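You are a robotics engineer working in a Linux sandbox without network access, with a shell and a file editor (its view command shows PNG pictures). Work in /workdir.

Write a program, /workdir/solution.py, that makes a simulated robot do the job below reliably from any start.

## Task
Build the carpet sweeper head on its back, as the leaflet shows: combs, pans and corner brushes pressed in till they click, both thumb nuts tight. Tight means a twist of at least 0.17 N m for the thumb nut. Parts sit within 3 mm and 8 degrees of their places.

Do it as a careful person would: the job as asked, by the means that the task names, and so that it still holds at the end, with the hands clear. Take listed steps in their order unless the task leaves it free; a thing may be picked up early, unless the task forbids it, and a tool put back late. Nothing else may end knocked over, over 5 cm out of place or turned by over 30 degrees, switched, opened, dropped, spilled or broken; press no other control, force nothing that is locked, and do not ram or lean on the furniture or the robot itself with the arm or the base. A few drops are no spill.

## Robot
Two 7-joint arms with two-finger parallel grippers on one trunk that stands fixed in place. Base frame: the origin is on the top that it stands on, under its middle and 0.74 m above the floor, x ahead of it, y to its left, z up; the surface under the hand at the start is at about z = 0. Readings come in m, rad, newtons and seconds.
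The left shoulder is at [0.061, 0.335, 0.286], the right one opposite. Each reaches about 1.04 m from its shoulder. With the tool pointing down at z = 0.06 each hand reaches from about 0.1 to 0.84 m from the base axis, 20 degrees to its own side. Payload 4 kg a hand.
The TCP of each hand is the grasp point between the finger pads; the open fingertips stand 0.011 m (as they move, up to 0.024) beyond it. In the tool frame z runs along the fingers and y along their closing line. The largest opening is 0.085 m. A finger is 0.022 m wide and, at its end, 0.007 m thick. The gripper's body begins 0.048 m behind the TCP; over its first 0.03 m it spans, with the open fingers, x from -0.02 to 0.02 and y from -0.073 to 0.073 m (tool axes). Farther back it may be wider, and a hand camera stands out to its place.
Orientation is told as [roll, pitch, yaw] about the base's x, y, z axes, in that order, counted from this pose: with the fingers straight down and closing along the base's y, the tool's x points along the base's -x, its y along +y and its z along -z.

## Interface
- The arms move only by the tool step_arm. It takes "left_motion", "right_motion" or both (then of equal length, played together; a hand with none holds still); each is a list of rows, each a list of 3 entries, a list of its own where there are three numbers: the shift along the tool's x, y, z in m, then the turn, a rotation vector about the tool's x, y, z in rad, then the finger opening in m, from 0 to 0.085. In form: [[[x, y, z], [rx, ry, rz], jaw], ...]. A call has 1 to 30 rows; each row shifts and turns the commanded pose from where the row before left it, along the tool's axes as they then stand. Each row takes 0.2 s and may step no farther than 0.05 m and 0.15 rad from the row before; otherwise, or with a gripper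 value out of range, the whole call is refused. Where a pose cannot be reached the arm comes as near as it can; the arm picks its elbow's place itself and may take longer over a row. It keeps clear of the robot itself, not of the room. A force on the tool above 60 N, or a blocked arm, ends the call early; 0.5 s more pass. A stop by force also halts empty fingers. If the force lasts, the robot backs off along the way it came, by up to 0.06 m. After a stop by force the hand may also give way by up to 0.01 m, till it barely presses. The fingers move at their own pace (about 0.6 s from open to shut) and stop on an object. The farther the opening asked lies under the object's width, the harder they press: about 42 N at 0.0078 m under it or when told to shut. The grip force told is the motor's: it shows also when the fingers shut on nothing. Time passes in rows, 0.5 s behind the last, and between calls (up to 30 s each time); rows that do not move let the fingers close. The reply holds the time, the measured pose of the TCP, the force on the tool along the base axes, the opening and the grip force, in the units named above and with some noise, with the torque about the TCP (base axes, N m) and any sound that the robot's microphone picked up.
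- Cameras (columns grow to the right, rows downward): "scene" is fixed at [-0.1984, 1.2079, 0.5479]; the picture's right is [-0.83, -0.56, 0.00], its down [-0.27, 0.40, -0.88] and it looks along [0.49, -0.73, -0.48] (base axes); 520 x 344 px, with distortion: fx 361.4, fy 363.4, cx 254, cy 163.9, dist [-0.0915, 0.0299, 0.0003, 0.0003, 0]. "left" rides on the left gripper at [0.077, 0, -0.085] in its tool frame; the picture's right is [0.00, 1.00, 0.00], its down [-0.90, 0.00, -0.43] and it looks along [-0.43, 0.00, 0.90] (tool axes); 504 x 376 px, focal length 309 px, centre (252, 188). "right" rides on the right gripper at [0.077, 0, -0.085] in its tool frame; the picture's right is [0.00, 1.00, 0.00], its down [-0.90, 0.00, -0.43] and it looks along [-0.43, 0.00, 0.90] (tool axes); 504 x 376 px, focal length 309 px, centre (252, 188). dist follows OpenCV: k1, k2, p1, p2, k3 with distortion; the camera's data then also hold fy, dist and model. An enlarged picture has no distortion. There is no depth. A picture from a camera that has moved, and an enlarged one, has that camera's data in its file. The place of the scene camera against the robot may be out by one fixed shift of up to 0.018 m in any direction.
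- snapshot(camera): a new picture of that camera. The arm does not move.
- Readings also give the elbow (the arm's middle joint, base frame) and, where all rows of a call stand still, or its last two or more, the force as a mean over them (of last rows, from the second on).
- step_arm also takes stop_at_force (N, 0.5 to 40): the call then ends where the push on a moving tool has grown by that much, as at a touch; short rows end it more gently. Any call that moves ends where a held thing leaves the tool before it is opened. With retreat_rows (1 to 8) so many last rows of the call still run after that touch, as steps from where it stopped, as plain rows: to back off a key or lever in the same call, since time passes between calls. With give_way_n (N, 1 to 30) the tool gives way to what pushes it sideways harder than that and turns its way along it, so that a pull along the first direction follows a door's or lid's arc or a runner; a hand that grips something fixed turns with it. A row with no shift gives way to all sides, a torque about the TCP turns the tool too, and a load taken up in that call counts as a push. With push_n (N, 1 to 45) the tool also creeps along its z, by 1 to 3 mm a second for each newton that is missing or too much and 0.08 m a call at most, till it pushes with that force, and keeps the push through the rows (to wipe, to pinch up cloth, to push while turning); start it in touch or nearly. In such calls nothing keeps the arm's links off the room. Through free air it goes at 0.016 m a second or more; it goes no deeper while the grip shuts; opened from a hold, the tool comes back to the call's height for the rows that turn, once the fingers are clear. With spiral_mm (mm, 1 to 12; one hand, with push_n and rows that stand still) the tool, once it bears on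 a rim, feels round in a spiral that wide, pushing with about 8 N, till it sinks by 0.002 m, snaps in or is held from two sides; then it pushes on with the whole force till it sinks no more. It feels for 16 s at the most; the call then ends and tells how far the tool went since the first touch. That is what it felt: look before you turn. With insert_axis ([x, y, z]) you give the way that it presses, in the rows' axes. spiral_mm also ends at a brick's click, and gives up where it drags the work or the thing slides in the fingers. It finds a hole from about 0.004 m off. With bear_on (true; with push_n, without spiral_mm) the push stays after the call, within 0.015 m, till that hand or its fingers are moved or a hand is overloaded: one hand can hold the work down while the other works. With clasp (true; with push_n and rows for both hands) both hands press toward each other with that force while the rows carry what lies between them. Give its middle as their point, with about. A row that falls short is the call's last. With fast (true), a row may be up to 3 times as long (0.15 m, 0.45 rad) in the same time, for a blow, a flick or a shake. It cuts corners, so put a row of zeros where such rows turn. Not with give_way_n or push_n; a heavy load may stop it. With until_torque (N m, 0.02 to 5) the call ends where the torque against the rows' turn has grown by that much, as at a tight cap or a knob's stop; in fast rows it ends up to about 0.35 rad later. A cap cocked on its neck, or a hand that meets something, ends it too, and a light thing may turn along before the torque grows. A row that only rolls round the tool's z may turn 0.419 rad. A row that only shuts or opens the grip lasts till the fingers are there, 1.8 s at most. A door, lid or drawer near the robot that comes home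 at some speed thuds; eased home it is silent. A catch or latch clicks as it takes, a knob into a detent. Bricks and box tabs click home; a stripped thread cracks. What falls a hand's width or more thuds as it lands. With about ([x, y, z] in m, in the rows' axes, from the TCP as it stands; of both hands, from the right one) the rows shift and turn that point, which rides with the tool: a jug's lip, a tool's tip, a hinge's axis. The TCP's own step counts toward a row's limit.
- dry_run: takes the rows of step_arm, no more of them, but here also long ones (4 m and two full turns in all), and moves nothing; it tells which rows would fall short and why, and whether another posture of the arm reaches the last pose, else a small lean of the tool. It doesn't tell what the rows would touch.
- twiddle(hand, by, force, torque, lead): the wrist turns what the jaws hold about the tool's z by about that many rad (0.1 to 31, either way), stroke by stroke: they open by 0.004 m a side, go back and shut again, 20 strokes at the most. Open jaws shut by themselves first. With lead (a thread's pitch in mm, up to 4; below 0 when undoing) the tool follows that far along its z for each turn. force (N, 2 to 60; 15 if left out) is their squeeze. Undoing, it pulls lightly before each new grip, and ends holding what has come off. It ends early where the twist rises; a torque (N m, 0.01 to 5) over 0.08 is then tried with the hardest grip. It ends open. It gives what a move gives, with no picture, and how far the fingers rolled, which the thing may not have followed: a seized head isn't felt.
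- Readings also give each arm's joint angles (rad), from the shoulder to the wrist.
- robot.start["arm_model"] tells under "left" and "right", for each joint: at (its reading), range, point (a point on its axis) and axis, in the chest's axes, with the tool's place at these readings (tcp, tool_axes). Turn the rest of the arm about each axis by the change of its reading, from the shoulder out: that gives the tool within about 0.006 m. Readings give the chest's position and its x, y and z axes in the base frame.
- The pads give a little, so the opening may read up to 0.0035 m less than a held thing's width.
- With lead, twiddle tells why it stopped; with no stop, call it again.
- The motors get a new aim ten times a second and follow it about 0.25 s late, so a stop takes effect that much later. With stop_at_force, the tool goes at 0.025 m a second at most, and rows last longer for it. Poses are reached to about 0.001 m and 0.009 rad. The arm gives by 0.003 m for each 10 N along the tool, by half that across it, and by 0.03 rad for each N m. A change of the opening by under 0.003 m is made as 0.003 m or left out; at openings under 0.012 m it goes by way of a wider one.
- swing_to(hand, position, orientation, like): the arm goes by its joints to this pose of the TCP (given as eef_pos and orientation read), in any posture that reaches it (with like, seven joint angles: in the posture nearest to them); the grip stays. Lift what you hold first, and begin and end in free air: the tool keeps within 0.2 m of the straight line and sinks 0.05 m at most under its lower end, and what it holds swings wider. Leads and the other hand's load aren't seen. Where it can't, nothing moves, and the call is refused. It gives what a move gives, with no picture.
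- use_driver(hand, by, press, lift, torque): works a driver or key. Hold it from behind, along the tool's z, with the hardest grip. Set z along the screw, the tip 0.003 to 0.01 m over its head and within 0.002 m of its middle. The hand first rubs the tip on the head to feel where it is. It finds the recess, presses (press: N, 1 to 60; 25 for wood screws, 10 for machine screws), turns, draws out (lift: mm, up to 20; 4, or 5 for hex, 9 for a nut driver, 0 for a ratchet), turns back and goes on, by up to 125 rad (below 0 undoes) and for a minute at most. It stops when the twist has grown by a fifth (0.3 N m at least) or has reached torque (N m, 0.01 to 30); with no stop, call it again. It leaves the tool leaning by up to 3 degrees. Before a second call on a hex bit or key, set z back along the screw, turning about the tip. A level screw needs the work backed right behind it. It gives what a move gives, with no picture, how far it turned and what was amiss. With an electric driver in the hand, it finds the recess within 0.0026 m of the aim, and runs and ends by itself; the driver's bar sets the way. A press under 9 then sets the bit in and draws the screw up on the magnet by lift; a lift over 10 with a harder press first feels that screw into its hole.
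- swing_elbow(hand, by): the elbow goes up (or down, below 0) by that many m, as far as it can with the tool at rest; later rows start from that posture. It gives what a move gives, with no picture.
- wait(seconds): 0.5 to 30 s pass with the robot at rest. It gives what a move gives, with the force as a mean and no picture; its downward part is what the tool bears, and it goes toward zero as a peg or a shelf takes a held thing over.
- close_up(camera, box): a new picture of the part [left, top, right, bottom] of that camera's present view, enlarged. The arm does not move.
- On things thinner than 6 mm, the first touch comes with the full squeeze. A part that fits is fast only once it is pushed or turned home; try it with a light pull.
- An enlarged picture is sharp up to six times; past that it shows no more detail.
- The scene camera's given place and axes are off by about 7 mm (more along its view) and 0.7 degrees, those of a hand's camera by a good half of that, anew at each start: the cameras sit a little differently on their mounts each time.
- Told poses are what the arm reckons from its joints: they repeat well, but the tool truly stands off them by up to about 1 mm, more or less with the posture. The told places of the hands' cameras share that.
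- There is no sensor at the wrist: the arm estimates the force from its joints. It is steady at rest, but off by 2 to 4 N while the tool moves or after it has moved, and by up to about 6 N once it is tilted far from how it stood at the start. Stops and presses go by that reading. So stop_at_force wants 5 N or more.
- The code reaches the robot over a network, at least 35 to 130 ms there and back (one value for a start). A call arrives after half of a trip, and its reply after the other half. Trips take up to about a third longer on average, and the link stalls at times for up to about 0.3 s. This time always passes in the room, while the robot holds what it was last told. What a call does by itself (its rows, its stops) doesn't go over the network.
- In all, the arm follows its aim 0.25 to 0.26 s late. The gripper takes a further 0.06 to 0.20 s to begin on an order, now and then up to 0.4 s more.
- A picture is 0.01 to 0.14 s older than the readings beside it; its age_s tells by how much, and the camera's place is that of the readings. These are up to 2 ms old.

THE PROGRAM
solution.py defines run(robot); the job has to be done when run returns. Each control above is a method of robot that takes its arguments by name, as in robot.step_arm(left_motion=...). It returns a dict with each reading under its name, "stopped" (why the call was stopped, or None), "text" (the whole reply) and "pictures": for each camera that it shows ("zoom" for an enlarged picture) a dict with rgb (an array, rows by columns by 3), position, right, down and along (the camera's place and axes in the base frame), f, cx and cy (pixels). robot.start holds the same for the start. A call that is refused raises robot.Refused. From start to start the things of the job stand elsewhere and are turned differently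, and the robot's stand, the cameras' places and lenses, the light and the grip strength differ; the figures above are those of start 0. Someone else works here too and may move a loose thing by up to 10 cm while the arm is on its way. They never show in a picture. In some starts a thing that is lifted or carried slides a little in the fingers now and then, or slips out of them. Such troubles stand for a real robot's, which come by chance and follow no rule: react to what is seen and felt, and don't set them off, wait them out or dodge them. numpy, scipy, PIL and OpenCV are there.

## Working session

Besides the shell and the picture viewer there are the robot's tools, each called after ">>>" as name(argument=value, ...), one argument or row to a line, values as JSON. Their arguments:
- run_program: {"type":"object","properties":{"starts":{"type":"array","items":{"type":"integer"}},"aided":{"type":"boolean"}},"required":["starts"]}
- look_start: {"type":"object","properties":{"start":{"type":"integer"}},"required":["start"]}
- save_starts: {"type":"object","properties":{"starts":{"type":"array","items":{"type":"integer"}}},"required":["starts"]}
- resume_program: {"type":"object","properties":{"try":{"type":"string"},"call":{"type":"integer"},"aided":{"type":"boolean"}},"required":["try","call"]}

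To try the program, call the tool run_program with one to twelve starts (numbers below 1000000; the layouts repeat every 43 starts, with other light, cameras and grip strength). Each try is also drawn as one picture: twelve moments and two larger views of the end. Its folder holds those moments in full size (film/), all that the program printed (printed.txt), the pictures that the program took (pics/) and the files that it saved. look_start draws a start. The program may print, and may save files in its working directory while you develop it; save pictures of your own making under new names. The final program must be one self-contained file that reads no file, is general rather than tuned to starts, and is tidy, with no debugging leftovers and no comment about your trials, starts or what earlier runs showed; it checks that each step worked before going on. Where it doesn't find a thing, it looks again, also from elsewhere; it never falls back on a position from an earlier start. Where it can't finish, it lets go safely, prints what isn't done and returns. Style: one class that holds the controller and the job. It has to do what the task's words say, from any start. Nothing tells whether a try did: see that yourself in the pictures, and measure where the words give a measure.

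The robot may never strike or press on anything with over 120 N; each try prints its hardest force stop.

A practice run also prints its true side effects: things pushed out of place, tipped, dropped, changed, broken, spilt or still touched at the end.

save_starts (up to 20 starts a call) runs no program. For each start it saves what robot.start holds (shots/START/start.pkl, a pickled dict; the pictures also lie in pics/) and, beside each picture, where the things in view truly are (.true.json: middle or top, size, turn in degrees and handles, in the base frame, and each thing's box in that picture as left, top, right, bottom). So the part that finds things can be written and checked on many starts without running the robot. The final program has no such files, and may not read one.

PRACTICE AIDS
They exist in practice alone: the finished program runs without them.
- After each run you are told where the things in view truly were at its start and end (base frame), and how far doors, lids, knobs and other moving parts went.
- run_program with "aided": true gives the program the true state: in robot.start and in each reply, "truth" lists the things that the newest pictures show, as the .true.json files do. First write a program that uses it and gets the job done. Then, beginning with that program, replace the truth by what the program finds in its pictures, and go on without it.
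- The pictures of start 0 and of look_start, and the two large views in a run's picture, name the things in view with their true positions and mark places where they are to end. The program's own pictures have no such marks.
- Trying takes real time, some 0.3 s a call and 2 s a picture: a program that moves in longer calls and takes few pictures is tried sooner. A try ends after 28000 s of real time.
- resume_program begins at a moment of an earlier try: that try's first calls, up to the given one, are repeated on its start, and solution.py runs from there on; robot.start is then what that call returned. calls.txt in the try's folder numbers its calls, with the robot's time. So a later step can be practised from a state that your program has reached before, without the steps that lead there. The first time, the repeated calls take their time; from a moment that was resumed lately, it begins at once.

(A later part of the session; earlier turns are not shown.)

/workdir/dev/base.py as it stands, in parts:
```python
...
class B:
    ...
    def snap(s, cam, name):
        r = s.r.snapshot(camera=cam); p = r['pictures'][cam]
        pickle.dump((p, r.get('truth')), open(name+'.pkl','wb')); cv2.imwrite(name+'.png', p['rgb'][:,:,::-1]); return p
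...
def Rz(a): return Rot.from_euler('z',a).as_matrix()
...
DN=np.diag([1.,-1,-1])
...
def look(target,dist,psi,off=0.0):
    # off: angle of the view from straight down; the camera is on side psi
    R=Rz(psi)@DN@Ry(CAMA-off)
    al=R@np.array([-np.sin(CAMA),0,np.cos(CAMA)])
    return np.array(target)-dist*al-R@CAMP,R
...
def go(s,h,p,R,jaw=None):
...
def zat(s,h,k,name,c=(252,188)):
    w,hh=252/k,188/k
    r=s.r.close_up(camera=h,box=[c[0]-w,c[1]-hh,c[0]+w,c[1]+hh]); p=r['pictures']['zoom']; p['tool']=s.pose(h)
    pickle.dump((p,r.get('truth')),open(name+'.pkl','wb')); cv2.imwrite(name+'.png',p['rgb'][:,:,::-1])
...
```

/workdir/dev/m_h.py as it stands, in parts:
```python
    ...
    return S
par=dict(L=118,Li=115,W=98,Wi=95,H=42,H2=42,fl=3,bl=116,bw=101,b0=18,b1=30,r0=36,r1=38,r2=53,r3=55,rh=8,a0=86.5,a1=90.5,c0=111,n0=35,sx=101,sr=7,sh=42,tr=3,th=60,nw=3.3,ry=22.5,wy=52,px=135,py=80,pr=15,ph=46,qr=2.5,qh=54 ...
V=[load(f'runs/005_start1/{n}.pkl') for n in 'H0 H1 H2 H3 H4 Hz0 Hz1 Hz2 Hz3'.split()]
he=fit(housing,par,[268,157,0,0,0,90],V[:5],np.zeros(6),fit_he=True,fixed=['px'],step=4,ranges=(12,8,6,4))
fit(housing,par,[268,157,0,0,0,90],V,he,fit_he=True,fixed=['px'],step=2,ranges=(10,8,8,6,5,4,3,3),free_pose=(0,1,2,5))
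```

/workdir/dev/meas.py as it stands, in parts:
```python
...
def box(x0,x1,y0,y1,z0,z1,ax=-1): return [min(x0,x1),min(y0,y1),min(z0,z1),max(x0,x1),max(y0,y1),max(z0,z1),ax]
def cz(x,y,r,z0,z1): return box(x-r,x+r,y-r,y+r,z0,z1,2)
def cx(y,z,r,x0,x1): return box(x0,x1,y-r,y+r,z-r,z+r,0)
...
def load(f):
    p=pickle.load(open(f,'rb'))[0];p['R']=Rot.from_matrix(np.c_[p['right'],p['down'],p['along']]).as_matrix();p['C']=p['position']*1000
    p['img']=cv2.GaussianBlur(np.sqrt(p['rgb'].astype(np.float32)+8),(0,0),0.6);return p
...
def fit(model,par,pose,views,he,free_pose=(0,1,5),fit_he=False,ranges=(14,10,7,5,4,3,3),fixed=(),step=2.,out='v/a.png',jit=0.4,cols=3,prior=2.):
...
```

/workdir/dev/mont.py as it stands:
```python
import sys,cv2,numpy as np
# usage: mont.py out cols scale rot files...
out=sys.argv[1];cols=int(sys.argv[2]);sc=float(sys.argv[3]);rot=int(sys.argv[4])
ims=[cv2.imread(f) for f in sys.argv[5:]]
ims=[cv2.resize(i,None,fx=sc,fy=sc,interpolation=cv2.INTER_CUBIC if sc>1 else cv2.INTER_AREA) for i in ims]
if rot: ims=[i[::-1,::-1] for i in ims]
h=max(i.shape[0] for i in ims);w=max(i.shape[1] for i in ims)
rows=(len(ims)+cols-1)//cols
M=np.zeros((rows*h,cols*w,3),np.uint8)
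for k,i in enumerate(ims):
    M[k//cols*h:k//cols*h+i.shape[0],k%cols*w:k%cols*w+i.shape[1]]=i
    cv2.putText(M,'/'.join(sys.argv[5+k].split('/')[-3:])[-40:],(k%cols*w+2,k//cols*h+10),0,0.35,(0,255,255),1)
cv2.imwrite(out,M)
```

View /workdir/v/a.png

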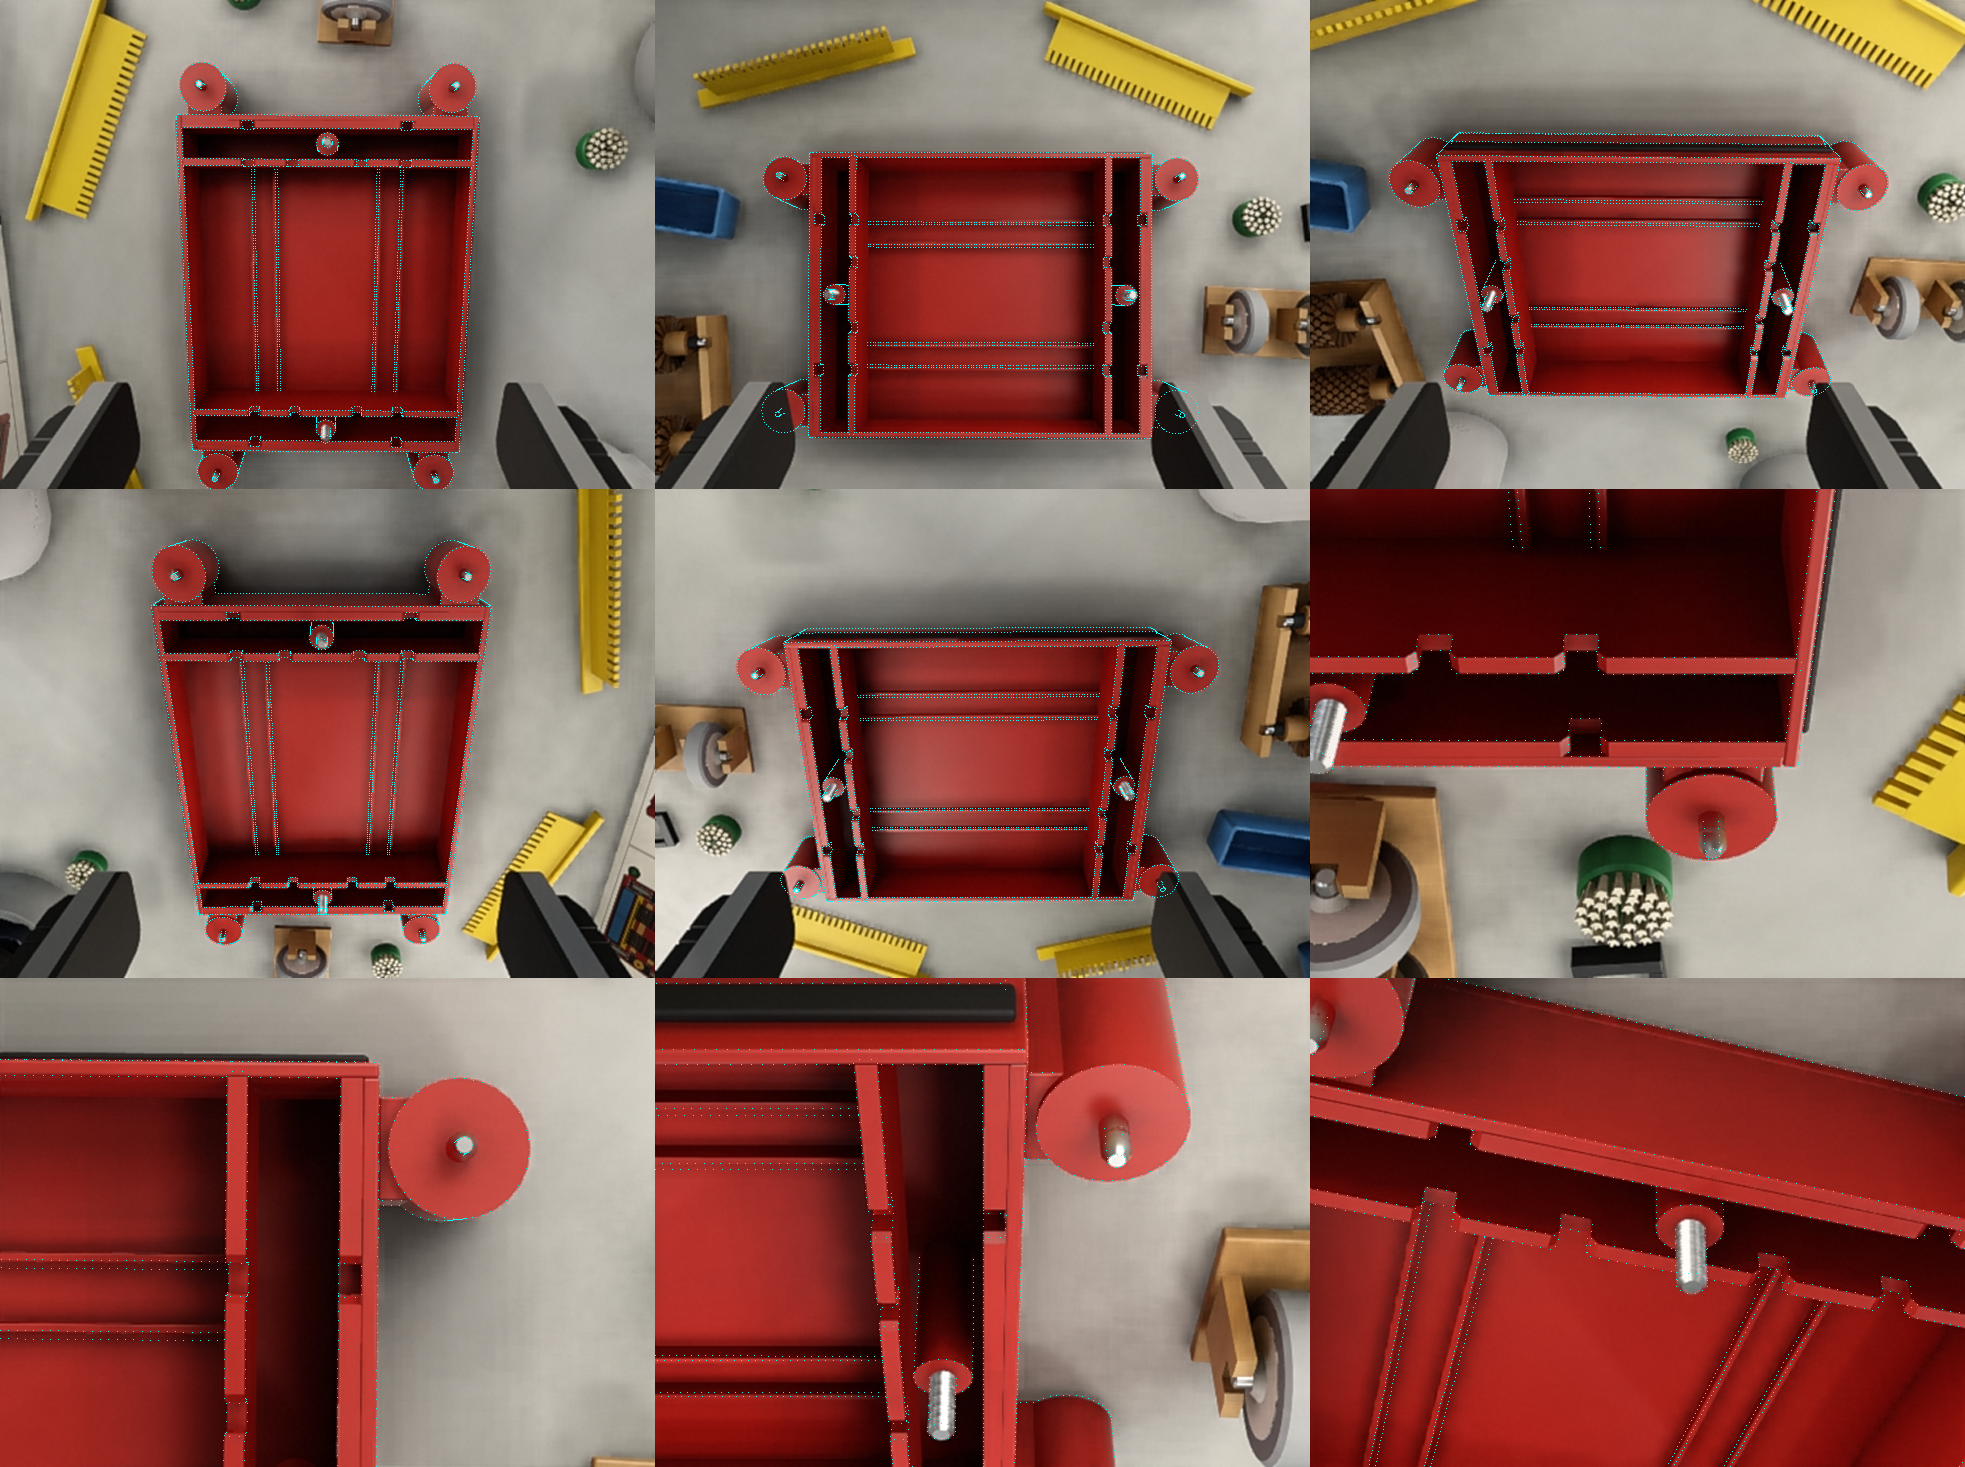

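```bash
cd /workdir && cat > dev/m_p.py <<'E'
from meas import *
L=lambda s:[load(f'runs/005_start1/{n}.pkl') for n in s.split()]
heR=np.array([3.07,0.41,-2.41,2.3,-1.4,-0.23])
def wheel(p):
    S=[box(-p['bl'],p['bl'],-p['bw'],p['bw'],0,p['bh'])]
    for k,x in enumerate((-78,-26,26,78)):
        d=p.get(f'd{k}',0)
        S+=[cx(0,p['z'],p['r'],x+d-p['t'],x+d+p['t']),cx(0,p['z'],p['r2'],x+d-p['t2'],x+d+p['t2']),cx(0,p['z'],p['r3'],x+d-p['t3'],x+d+p['t3']),cx(0,p['z'],p['ar'],x+d-p['al'],x+d+p['al'])]
        for s in(-1,1):
            S+=[box(x+s*p['u0'],x+s*p['u1'],-p['uw'],p['uw'],1,p['z']-3)]
            for t in(-1,1): S+=[box(x+s*p['u0'],x+s*p['u1'],t*p['nw'],t*p['uw'],1,p['uh'])]
    return S
def guard(p):
    return [box(s*p['wi'],s*p['w'],-p['l'],p['l'],0,p['h']) for s in(-1,1)]+[box(-p['w'],p['w'],s*p['li'],s*p['l'],0,p['h']) for s in(-1,1)]+[box(-p['w'],p['w'],-p['m'],p['m'],0,p['h']),cz(0,0,p['r'],1,p['h']+.2)]
def nut(p): return [cz(0,0,p['r'],0,p['h']),cz(0,0,p['ri'],1,p['h']+.2)]
def corner(p): return [cz(0,0,p['r'],0,p['h']),cz(0,0,p['r2'],1,p['h2']),cz(0,0,p['r3'],18.5,19)]
def pan(p):
    return [box(-p['l'],p['l'],-p['w'],p['w'],0,2),box(-p['d'],p['d'],-p['dw'],p['dw'],1,p['dh'])]+[box(-p['l'],p['l'],s*p['wi'],s*p['w'],0,p['h']) for s in(-1,1)]+[box(s*p['li'],s*p['l'],-p['w'],p['w'],0,p['h']) for s in(-1,1)]
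def comb(p): return [box(-p['l'],p['l'],-p['w'],p['w'],0,p['h']),box(-p['l2'],p['l2'],-p['t'],p['t'],1,p['h2'])]
def roller(p):
    S=[box(-p['bl'],p['bl'],-p['bw'],p['bw'],0,p['bh'])]
    for s in(-1,1):
        y=s*p['y']
        S+=[box(s*p['u0'],s*p['u1'],-p['uw'],p['uw'],1,24),cx(y,p['z'],p['cr'],-p['cl'],p['cl']),cx(y,p['z'],p['kr'],-p['kl'],p['kl']),cx(y,p['z'],p['ar'],-p['al'],p['al'])]
        S+=[box(s*p['u0'],s*p['u1'],a,b,1,p['uh']) for a,b in[(-p['uw'],-40),(-32,32),(40,p['uw'])]]
        for t in(-1,1): S+=[cx(y,p['z'],p['r'],t*p['g0'],t*p['g1'])]
    return S
R=(20,14,10,7,5,4,3)
fit(wheel,dict(bl=93,bw=25,bh=3,z=30,r=23,t=5.5,r2=21.5,t2=7,r3=16,t3=7.3,ar=2.7,al=13.5,u0=10,u1=15,uw=13,nw=3.8,uh=34),[244.7,-109,0,0,0,-92.5],L('wheel0 wheel1 wheel2'),heR,ranges=R,out='v/p0.png',step=1.5)
fit(guard,dict(w=14.5,wi=10,l=83,li=77,m=27,h=8,r=3.8),[332,-173,0,0,0,6],L('guard0 guard1'),heR,ranges=R,out='v/p1.png',cols=2)
fit(nut,dict(r=12,h=10,ri=3.2),[462,-276,0,0,0,0],L('nut0 nut1'),heR,ranges=R,out='v/p2.png',step=1,free_pose=(0,1),cols=2)
fit(corner,dict(r=13.5,h=9,r2=12,h2=10,r3=13.5),[327,-51,0,0,0,0],L('corner0 corner1'),heR,ranges=R,out='v/p3.png',step=1,free_pose=(0,1),cols=2)
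heL=fit(pan,dict(l=85.5,w=18.5,li=83.5,wi=16.5,h=36,d=3,dw=16,dh=40),[340,427,0,0,0,-99],L('pan0 pan1 pan2'),np.zeros(6),fit_he=True,ranges=R,out='v/p4.png',fixed=['l'])
fit(comb,dict(l=85,w=7,h=4,l2=70,t=1.5,h2=38),[439,291,0,0,0,-76],L('comb0 comb1 comb2'),heL,fit_he=True,ranges=R,out='v/p5.png',fixed=['l'])
fit(roller,dict(bl=92,bw=54,bh=3,y=36,u0=86,u1=92,uw=52,uh=32,z=28,cr=9,cl=80,kr=5,kl=85,ar=2.7,al=89.5,r=20.5,g0=17,g1=68),[193,441,0,0,0,-86],L('roller0 roller1 roller2'),heL,fit_he=True,ranges=R,out='v/p6.png',fixed=['y'])
I=[cv2.imread(f'v/p{i}.png') for i in range(7)];w=I[0].shape[1]//3
cv2.imwrite('v/a.png',np.vstack([I[0],np.hstack([I[1][:,w:],I[2][:,w:],I[3][:,w:]]),np.hstack([I[4][:,w:2*w],I[5][:,2*w:],I[6][:,:w]])]))
E
time python3 dev/m_p.py 2>&1 | sed 's/ jit.*//' ; sed -i 's/r0=36,r1=38,r2=53,r3=55,rh=8/r0=37,r1=38.6,r2=54,r3=55.6,rh=10/; s/b0=18,b1=30/b0=18,b1=28/; /^he=fit/c he=np.array([3.07,0.41,-2.41,2.3,-1.4,-0.23]); par.update(H=43,H2=43,a0=86,a1=90.3,c0=110,sx=100,sh=43,th=59,ph=43,qh=53,eh=41)' dev/m_h.py; sed -i 's/\[268,157,0,0,0,90\]/[268.4,157.7,0,0,0,89.77]/; s/ranges=(10,8,8,6,5,4,3,3)/ranges=(6,4,3,3,2,2)/' dev/m_h.py; cp v/a.png v/b.png; python3 dev/m_h.py
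```

```text
wheel {'bl': 95.07, 'bw': 25.28, 'bh': 3.66, 'z': 29.38, 'r': 21.77, 't': 6.07, 'r2': 21.51, 't2': 6.61, 'r3': 16.0, 't3': 7.3, 'ar': 3.15, 'al': 12.99, 'u0': 10.1, 'u1': 15.23, 'uw': 12.01, 'nw': 3.71, 'uh': 33.53} pose [ 244.83 -108.22   -0.     -0.     -0.    -93.14] he [ 3.07  0.41 -2.41  2.3  -1.4  -0.23]
guard {'w': 14.5, 'wi': 9.73, 'l': 82.75, 'li': 76.58, 'm': 27.45, 'h': 7.06, 'r': 3.54} pose [ 332.66 -172.66    0.      0.      0.      6.08] he [ 3.07  0.41 -2.41  2.3  -1.4  -0.23]
nut {'r': 12.15, 'h': 10.43, 'ri': 3.21} pose [ 461.71 -275.93   -0.     -0.     -0.     -0.  ] he [ 3.07  0.41 -2.41  2.3  -1.4  -0.23]
corner {'r': 13.86, 'h': 10.35, 'r2': 11.7, 'h2': 10.96, 'r3': 13.47} pose [327.35 -50.2   -0.     0.    -0.     0.  ] he [ 3.07  0.41 -2.41  2.3  -1.4  -0.23]
pan {'w': 16.03, 'li': 85.51, 'wi': 16.04, 'h': 32.34, 'd': 3.03, 'dw': 15.26, 'dh': 40.02} pose [341.65 426.4    0.     0.    -0.   -99.09] he [-2.78  2.88 -5.77  3.3   1.31 -2.41]
comb {'w': 6.97, 'h': 3.04, 'l2': 69.93, 't': 1.47, 'h2': 36.63} pose [440.16 290.46   0.     0.    -0.   -76.16] he [-3.03 -0.96  1.87 -0.03  0.68  0.62]
roller {'bl': 92.0, 'bw': 54.52, 'bh': 3.84, 'u0': 85.94, 'u1': 92.07, 'uw': 54.62, 'uh': 31.5, 'z': 27.28, 'cr': 8.5, 'cl': 78.17, 'kr': 4.9, 'kl': 85.09, 'ar': 2.94, 'al': 89.07, 'r': 20.53, 'g0': 16.39, 'g1': 64.45} pose [193.66 441.29   0.    -0.    -0.   -86.19] he [-3.36  0.31  2.22  0.47  0.86 -1.89]
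housing {'L': 118.1, 'Li': 114.65, 'W': 97.98, 'Wi': 94.75, 'H': 42.65, 'H2': 42.9, 'fl': 3.0, 'bl': 114.16, 'bw': 100.51, 'b0': 8.72, 'b1': 25.27, 'r0': 37.47, 'r1': 39.54, 'r2': 54.49, 'r3': 56.57, 'rh': 7.73, 'a0': 85.95, 'a1': 90.41, 'c0': 109.85, 'n0': 36.02, 'sx': 100.18, 'sr': 7.14, 'sh': 43.01, 'tr': 3.15, 'th': 58.53, 'nw': 3.44, 'ry': 22.51, 'wy': 51.97, 'py': 79.98, 'pr': 14.79, 'ph': 42.95, 'qr': 1.65, 'qh': 52.97, 'ew': 11.01, 'eh': 40.6} pose [ 2.6843e+02  1.5775e+02 -7.0000e-02  0.0000e+00  0.0000e+00  8.9780e+01] he [ 3.02  0.27 -2.3   2.2  -1.35 -0.3 ] jit [-0.5 -0.3 -0.4 -0.8 -0.  -0.5  0.2 -0.1 -0.4  0.1 -0.2  0.   0.3  0.9
 -0.3 -0.1 -0.2  0.5 -0.4  0.3  0.5  0.4  0.   0.8  0.8 -0.4 -0.1]
real	0m23.938s
user	0m25.241s
sys	0m0.476s
```

View /workdir/v/b.png

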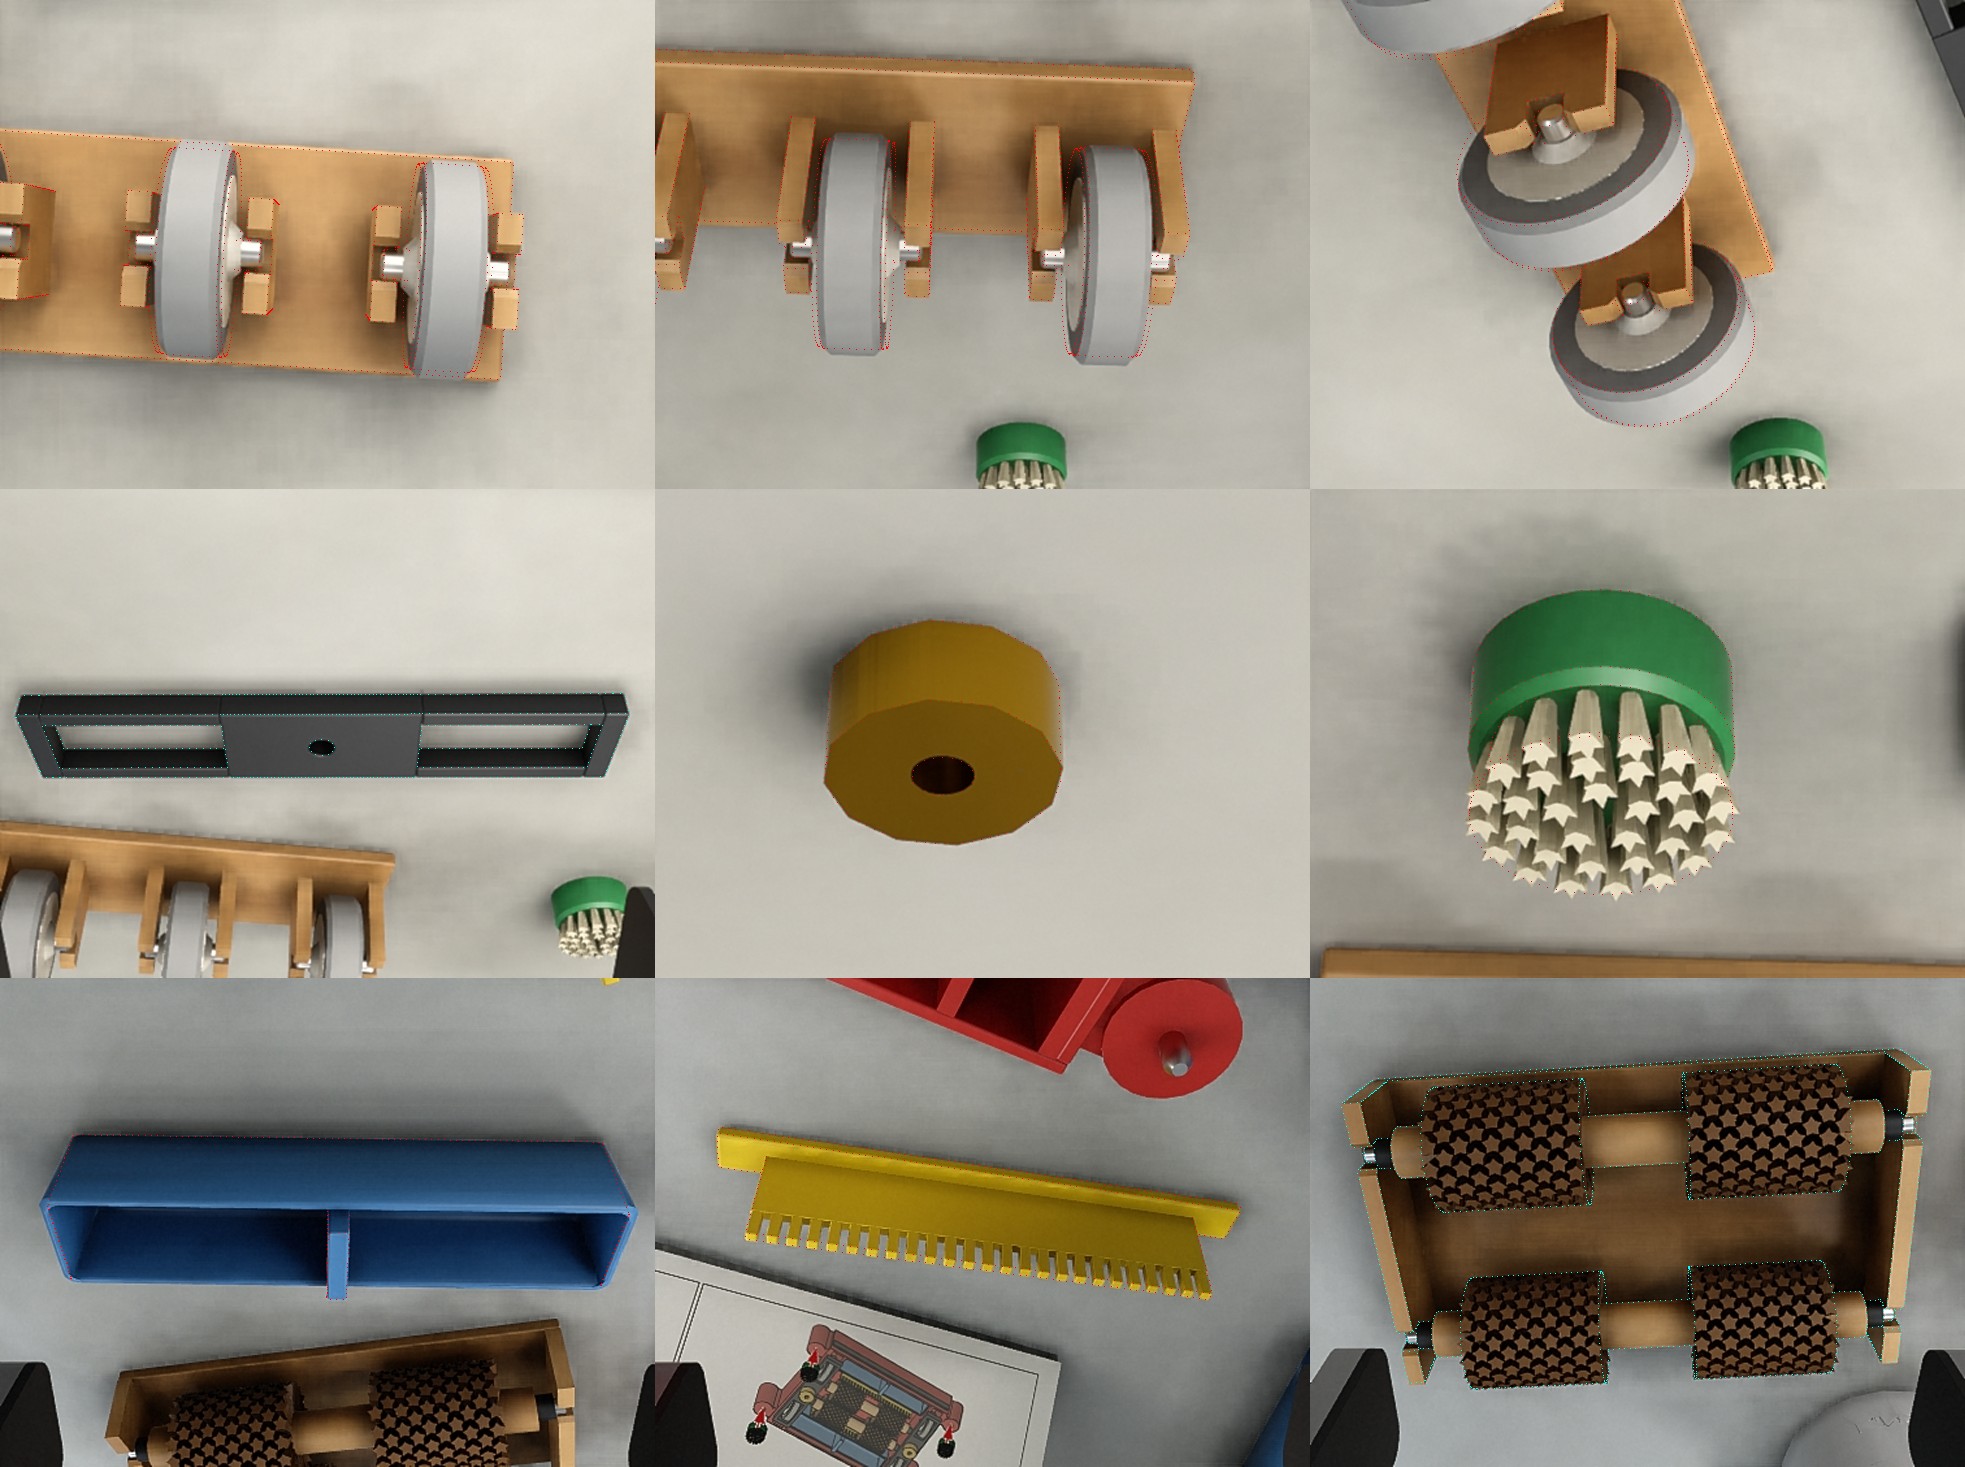

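```bash
cd /workdir && sed '/^R=(20/,$d' dev/m_p.py > dev/m_q.py && cat >> dev/m_q.py <<'E'
fit(wheel,dict(bl=95,bw=25,bh=4,z=29.5,r=23,t=4,r2=22,t2=6,r3=16,t3=6.3,ar=3,al=13.5,u0=10,u1=15,uw=12,nw=3.7,uh=33.5),[244.8,-108.2,0,0,0,-93.1],L('wheel0 wheel1 wheel2'),heR,ranges=(6,4,3,3,2,2),out='v/p0.png',step=1.5)
fit(pan,dict(l=85.5,w=18.5,li=83.5,wi=16.5,h=34,d=3,dw=15.5,dh=40),[341,426.5,0,0,0,-99],L('pan0 pan1 pan2'),np.array([-3.2,-0.3,2,0.2,0.8,-0.5]),fit_he=True,ranges=(10,8,4,3,3,2,2),out='v/p4.png',fixed=['l','w'])
E
python3 dev/m_q.py; cat dev/base.py > solution.py; cat >> solution.py <<'E'
def run(robot):
    b = B(robot)
    def say(t=''):
        s=b.st; print(t,s['time'],s['right_eef_pos'],s['right_orientation'],s['right_ft_force'],s['right_opening'],s['right_grip_force'],s['stopped'])
    b.go('left',[0.3,0.4,0.3],Rz(2.6)@DN)
    b.go('right',[0.33,-0.1,0.2],Rz(np.pi/2+np.pi)@DN)
    b.go('left',*look([0.33,-0.1,0.28],0.4,np.pi/2,np.pi/2)); b.zat('left',1.6,'g0')
    b.go('right',[0.33,-0.1,0.2],Rz(0)@DN)
    for i,j in enumerate([0.085,0.05,0.025,0.0]):
        b.st=robot.step_arm(right_motion=[[[0,0,0],[0,0,0],j]]); say(j); b.jaw['right']=j
        b.zat('left',1.6,f'g{i+1}'); b.snap('right',f'f{i}')
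    print(b.st.keys()); print(robot.snapshot(camera='right').keys())
    b.go('left',[0.3,0.6,0.3],Rz(2.6)@DN)
    for nm,x,y,z in [('table',0.42,-0.13,0),('floor',0.268,0.157,0.004),('wall',0.268+0.0965,0.157,0.044)]:
        R=Rz(0)@DN
        b.go('right',[x,y,0.15],R); b.go('right',[x,y,z+0.032],R); say('above')
        b.st=robot.step_arm(right_motion=[[[0,0,0],[0,0,0],0]]*3); say('rest')
        b.st=robot.step_arm(right_motion=[[[0,0,0.001],[0,0,0],0]]*14,stop_at_force=6); say(nm); print(b.st['text'][-400:] if nm=='table' else '')
        for k in range(4):
            b.st=robot.step_arm(right_motion=[[[0,0,0.001],[0,0,0],0]]+[[[0,0,0],[0,0,0],0]]*2); say('  +1')
        b.st=robot.step_arm(right_motion=[[[0,0,-0.01],[0,0,0],0]]+[[[0,0,0],[0,0,0],0]]*2); say('  -10')
        b.go('right',[x,y,0.15],R)
    r=robot.dry_run(right_motion=[[[0.1,0,0],[0,0,0],0],[[0,-0.4,0],[0,0,0],0]]); print(r)
    r=robot.dry_run(right_motion=[[[-0.2,0.15,0],[0,0,0],0],[[-0.05,0,0],[0,0,0],0]]); print(r)
    r=robot.dry_run(right_motion=[[[0.1,0,0],[0,0,0],0]]); print(r)
E
```

```text
wheel {'bl': 94.88, 'bw': 25.22, 'bh': 4.8, 'z': 29.72, 'r': 23.39, 't': 4.53, 'r2': 21.79, 't2': 6.04, 'r3': 16.55, 't3': 6.22, 'ar': 2.98, 'al': 12.95, 'u0': 10.1, 'u1': 15.23, 'uw': 12.0, 'nw': 3.72, 'uh': 33.99} pose [ 244.82 -108.2    -0.     -0.     -0.    -93.13] he [ 3.07  0.41 -2.41  2.3  -1.4  -0.23] jit [-0.6  0.  -0.7  0.7  0.9 -0.5  0.2  0.4 -0.6]
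pan {'li': 85.38, 'wi': 16.47, 'h': 32.08, 'd': 2.96, 'dw': 15.16, 'dh': 39.81} pose [341.47 427.15   0.    -0.     0.   -99.19] he [-3.43  0.53 -5.71  1.19  1.37 -2.  ] jit [-0.   1.1  0.6  0.1 -0.9 -0.7 -0.  -0.2  0. ]
```

>>> run_program(
  starts=[1],
  aided=true,
)

```text
start 1: the program ran to its end; ended at 74 s after 54 calls; force stops 0; side effects: none; picture: runs/006_start1/film.png
truly, at the start (base frame, m): sweeper housing middle [0.268, 0.157, 0.03], turned 90.0 degrees; brush roller middle [0.157, 0.439, 0.028], turned -86.0 degrees; wheel guard middle [0.56, -0.195, 0.004], turned 1.0 degrees; brush roller middle [0.229, 0.443, 0.028], turned -86.0 degrees; wheel guard middle [0.332, -0.173, 0.004], turned 6.0 degrees; sweeper wheel middle [0.249, -0.031, 0.03], turned -93.0 degrees; sweeper wheel middle [0.246, -0.083, 0.03], turned -93.0 degrees; sweeper wheel middle [0.244, -0.135, 0.03], turned -93.0 degrees; sweeper wheel middle [0.24, -0.187, 0.03], turned -93.0 degrees; brush comb middle [0.439, 0.291, 0.019], turned -76.0 degrees; dust pan middle [0.34, 0.427, 0.02], turned -99.0 degrees; thumb nut middle [0.473, -0.397, 0.005], turned -67.0 degrees; brush comb middle [0.439, 0.037, 0.005], turned -113.0 degrees; dust pan middle [0.522, 0.492, 0.02], turned -157.0 degrees; thumb nut middle [0.462, -0.276, 0.005], turned -84.0 degrees; corner brush middle [0.327, -0.051, 0.01], turned 74.0 degrees
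truly, at the end (base frame, m): sweeper housing middle [0.268, 0.157, 0.03], turned 90.0 degrees; brush roller middle [0.157, 0.439, 0.028], turned -86.0 degrees; wheel guard middle [0.56, -0.195, 0.004], turned 1.0 degrees; brush roller middle [0.229, 0.443, 0.028], turned -86.0 degrees; wheel guard middle [0.332, -0.173, 0.004], turned 6.0 degrees; sweeper wheel middle [0.249, -0.031, 0.03], turned -93.0 degrees; sweeper wheel middle [0.246, -0.083, 0.03], turned -93.0 degrees; sweeper wheel middle [0.244, -0.135, 0.03], turned -93.0 degrees; sweeper wheel middle [0.24, -0.187, 0.03], turned -93.0 degrees; brush comb middle [0.439, 0.291, 0.019], turned -76.0 degrees; dust pan middle [0.34, 0.427, 0.02], turned -99.0 degrees; thumb nut middle [0.473, -0.397, 0.005], turned -67.0 degrees; brush comb middle [0.439, 0.037, 0.005], turned -113.0 degrees; dust pan middle [0.522, 0.492, 0.02], turned -157.0 degrees; thumb nut middle [0.462, -0.276, 0.005], turned -84.0 degrees; corner brush middle [0.327, -0.051, 0.01], turned 74.0 degrees
282, 0.01], 'size': [0.028, 0.028, 0.019], 'yaw': 88.0, 'tilt': 0, 'foot_top_z': [0.0, 0.019]}], 'pictures': {}}
{'stopped': None, 'text': 'every row is in reach', 'every row is in reach': '', 'truth': [{'name': 'sweeper housing', 'centre': [0.268, 0.157, 0.03], 'size': [0.3, 0.202, 0.06], 'yaw': 90.0, 'tilt': 0, 'foot_top_z': [0.0, 0.061]}, {'name': 'brush roller', 'centre': [0.157, 0.439, 0.028], 'size': [0.179, 0.042, 0.042], 'yaw': -86.0, 'tilt': 11, 'foot_top_z': [0.003, 0.052]}, {'name': 'wheel guard', 'centre': [0.56, -0.195, 0.004], 'size': [0.029, 0.166, 0.008], 'yaw': 1.0, 'tilt': 0, 'foot_top_z': [0.0, 0.008]}, {'name': 'brush roller', 'centre': [0.229, 0.443, 0.028], 'size': [0.179, 0.042, 0.042], 'yaw': -86.0, 'tilt': 11, 'foot_top_z':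 [0.003, 0.052]}, {'name': 'wheel guard', 'centre': [0.332, -0.173, 0.004], 'size': [0.029, 0.166, 0.008], 'yaw': 6.0, 'tilt': 0, 'foot_top_z': [0.0, 0.008]}, {'name': 'sweeper wheel', 'centre': [0.249, -0.031, 0.03], 'size': [0.027, 0.046, 0.046], 'yaw': -93.0, 'tilt': 11, 'foot_top_z': [0.003, 0.057]}, {'name': 'sweeper wheel', 'centre': [0.246, -0.083, 0.03], 'size': [0.027, 0.046, 0.046], 'yaw': -93.0, 'tilt': 11, 'foot_top_z': [0.003, 0.057]}, {'name': 'sweeper wheel', 'centre': [0.244, -0.135, 0.03], 'size': [0.027, 0.046, 0.046], 'yaw': -93.0, 'tilt': 11, 'foot_top_z': [0.003, 0.057]}, {'name': 'sweeper wheel', 'centre': [0.24, -0.187, 0.03], 'size': [0.027, 0.046, 0.046], 'yaw': -93.0, 'tilt': 11, 'foot_top_z': [0.003, 0.057]}, {'name': 'brush comb', 'centre': [0.439, 0.291, 0.019], 'size': [0.17, 0.014, 0.038], 'yaw': -76.0, 'tilt': 0, 'foot_top_z': [0.0, 0.038]}, {'name': 'dust pan', 'centre': [0.34, 0.427, 0.02], 'size': [0.171, 0.037, 0.04], 'yaw': -99.0, 'tilt': 0, 'foot_top_z': [0.0, 0.04]}, {'name': 'thumb nut', 'centre': [0.473, -0.397, 0.005], 'size': [0.025, 0.025, 0.01], 'yaw': -67.0, 'tilt': 0, 'foot_top_z': [0.0, 0.011]}, {'name': 'brush comb', 'centre': [0.439, 0.037, 0.005], 'size': [0.17, 0.014, 0.038], 'yaw': -113.0, 'tilt': 99, 'foot_top_z': [-0.005, 0.015]}, {'name': 'dust pan', 'centre': [0.522, 0.492, 0.02], 'size': [0.171, 0.037, 0.04], 'yaw': -157.0, 'tilt': 0, 'foot_top_z': [0.0, 0.04]}, {'name': 'thumb nut', 'centre': [0.462, -0.276, 0.005], 'size': [0.025, 0.025, 0.01], 'yaw': -84.0, 'tilt': 0, 'foot_top_z': [0.0, 0.011]}, {'name': 'corner brush', 'centre': [0.244, -0.282, 0.01], 'size': [0.028, 0.028, 0.019], 'yaw': 88.0, 'tilt': 0, 'foot_top_z': [0.0, 0.019]}], 'pictures': {}}
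```

```bash
cd /workdir && R=runs/006_start1; grep -v '^go\|^chest' $R/printed.txt | sed "s/'truth': .*//" | cut -c1-420; python3 dev/mont.py v/a.png 3 1.1 0 $R/g?.png $R/f?.png
```

```text
0.085 23.5 [0.3299, -0.0996, 0.1995] [0.003, -0.004, 3.14] [-0.4, 0.7, 0.4] 0.0852 0.1 None
0.05 24.8 [0.3299, -0.0996, 0.1994] [0.003, -0.004, 3.14] [-0.3, 0.8, 0.2] 0.0501 0.0 None
0.025 26.1 [0.3299, -0.0996, 0.1994] [0.003, -0.004, 3.14] [-0.4, 0.7, 0.2] 0.0252 0.1 None
0.0 27.3 [0.3299, -0.0996, 0.1994] [0.003, -0.004, 3.14] [-0.2, 0.8, 0.3] 0.0 35.0 None
dict_keys(['stopped', 'text', 'time', 'left_eef_pos', 'left_orientation', 'left_ft_force', 'left_mean force', 'left_torque', 'left_opening', 'left_grip_force', 'left_joint angles', 'left_elbow', 'right_eef_pos', 'right_orientation', 'right_ft_force', 'right_mean force', 'right_torque', 'right_opening', 'right_grip_force', 'right_joint angles', 'right_elbow', "right joints allow a turn about the tool's z of", 'chest p
dict_keys(['stopped', 'text', 'taken', 'truth', 'pictures'])
above 33.5 [0.4192, -0.1291, 0.0324] [0.002, 0.005, 3.14] [0.6, 0.4, 1.9] 0.0 35.7 None
rest 34.6 [0.419, -0.1292, 0.0329] [0.002, 0.005, 3.14] [1.4, -0.3, 1.6] 0.0 35.6 None
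table 37.6 [0.4189, -0.1292, 0.024] [0.002, 0.003, 3.14] [0.3, -0.7, 3.3] 0.0 35.1 stopped in row 12 (right hand): the force on the tool changed by as much as was asked; the commanded pose now lies on the row's line, as far along as the tool got
6, 1.977, 0.14, 0.482, -0.642]
right_elbow: [0.303, -0.2209, 0.6112]
right joints allow a turn about the tool's z of: [3.665, -4.712]
stopped in row 12 (right hand): the force on the tool changed by as much as was asked; the commanded pose now lies on the row's line, as far along as the tool got
  +1 38.7 [0.4191, -0.129, 0.024] [0.002, 0.005, 3.14] [0.1, -0.8, 5.3] 0.0 35.0 None
  +1 39.8 [0.4191, -0.129, 0.024] [0.002, 0.003, 3.14] [-0.4, -1.1, 7.5] 0.0 35.2 None
  +1 41.0 [0.4191, -0.129, 0.0239] [0.002, 0.003, 3.14] [-0.7, -1.5, 9.8] 0.0 34.8 None
  +1 42.1 [0.4191, -0.129, 0.0239] [0.002, 0.003, 3.14] [-1.3, -1.7, 12.1] 0.0 34.8 None
  -10 43.3 [0.4188, -0.1291, 0.03] [0.002, 0.005, 3.14] [-1.5, -1.3, -2.1] 0.0 34.8 None
above 47.9 [0.269, 0.1563, 0.0363] [0.002, -0.002, 3.138] [0.2, 0.6, -0.7] 0.0 35.8 None
rest 49.1 [0.2693, 0.1558, 0.0364] [0.002, -0.002, 3.138] [-0.4, 1.4, 0.7] 0.0 35.6 None
floor 52.0 [0.2686, 0.1557, 0.0277] [0.002, -0.002, 3.138] [-0.7, 0.1, 1.1] 0.0 35.2 stopped in row 12 (right hand): the force on the tool changed by as much as was asked; the commanded pose now lies on the row's line, as far along as the tool got

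  +1 53.1 [0.2687, 0.156, 0.0276] [0.002, -0.002, 3.138] [-0.8, -0.1, 2.9] 0.0 37.2 None
  +1 54.3 [0.2687, 0.156, 0.0276] [0.002, -0.002, 3.138] [-1.1, -0.9, 4.8] 0.0 37.2 None
  +1 55.4 [0.2687, 0.156, 0.0276] [0.002, -0.002, 3.138] [-1.4, -1.6, 6.7] 0.0 36.8 None
  +1 56.5 [0.2687, 0.156, 0.0276] [0.002, -0.002, 3.138] [-1.6, -2.2, 8.6] 0.0 37.1 None
  -10 57.7 [0.2689, 0.1562, 0.0338] [0.002, -0.002, 3.138] [-0.7, 0.8, 0.3] 0.0 34.3 None
above 62.6 [0.3649, 0.156, 0.0761] [0.0, -0.002, 3.142] [0.7, 1.9, 0.9] 0.0 35.0 None
rest 63.7 [0.3647, 0.156, 0.0762] [0.0, -0.002, 3.142] [0.9, 2.0, 0.8] 0.0 34.9 None
wall 66.6 [0.3646, 0.1563, 0.0679] [0.0, -0.002, 3.142] [-0.1, -0.4, 1.9] 0.0 37.2 stopped in row 12 (right hand): the force on the tool changed by as much as was asked; the commanded pose now lies on the row's line, as far along as the tool got

  +1 67.7 [0.3646, 0.1563, 0.0679] [0.0, -0.002, 3.142] [-0.4, -0.9, 3.7] 0.0 36.9 None
  +1 68.9 [0.3646, 0.1563, 0.0679] [0.0, -0.002, 3.142] [-0.8, -1.4, 5.5] 0.0 36.9 None
  +1 70.0 [0.3646, 0.1563, 0.0679] [0.0, -0.002, 3.142] [-1.1, -2.1, 7.2] 0.0 36.6 None
  +1 71.2 [0.3646, 0.1563, 0.0679] [0.0, -0.002, 3.142] [-1.5, -2.6, 8.8] 0.0 37.2 None
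  -10 72.4 [0.3645, 0.1563, 0.0739] [0.0, -0.002, 3.142] [-0.2, 1.0, -1.2] 0.0 35.0 None
{'stopped': None, 'text': 'right hand would fall short: row 2 (row 2: joint 4 at its end (1 is at the shoulder); short by 0.296 m and 0.0 rad; no clear posture reaches the last pose from here)', 'right hand would fall short': 'row 2 (row 2: joint 4 at its end (1 is at the shoulder); short by 0.296 m and 0.0 rad; no clear posture reaches the last pose from here)', 
{'stopped': None, 'text': 'every row is in reach', 'every row is in reach': '', 
{'stopped': None, 'text': 'every row is in reach', 'every row is in reach': '', 
```

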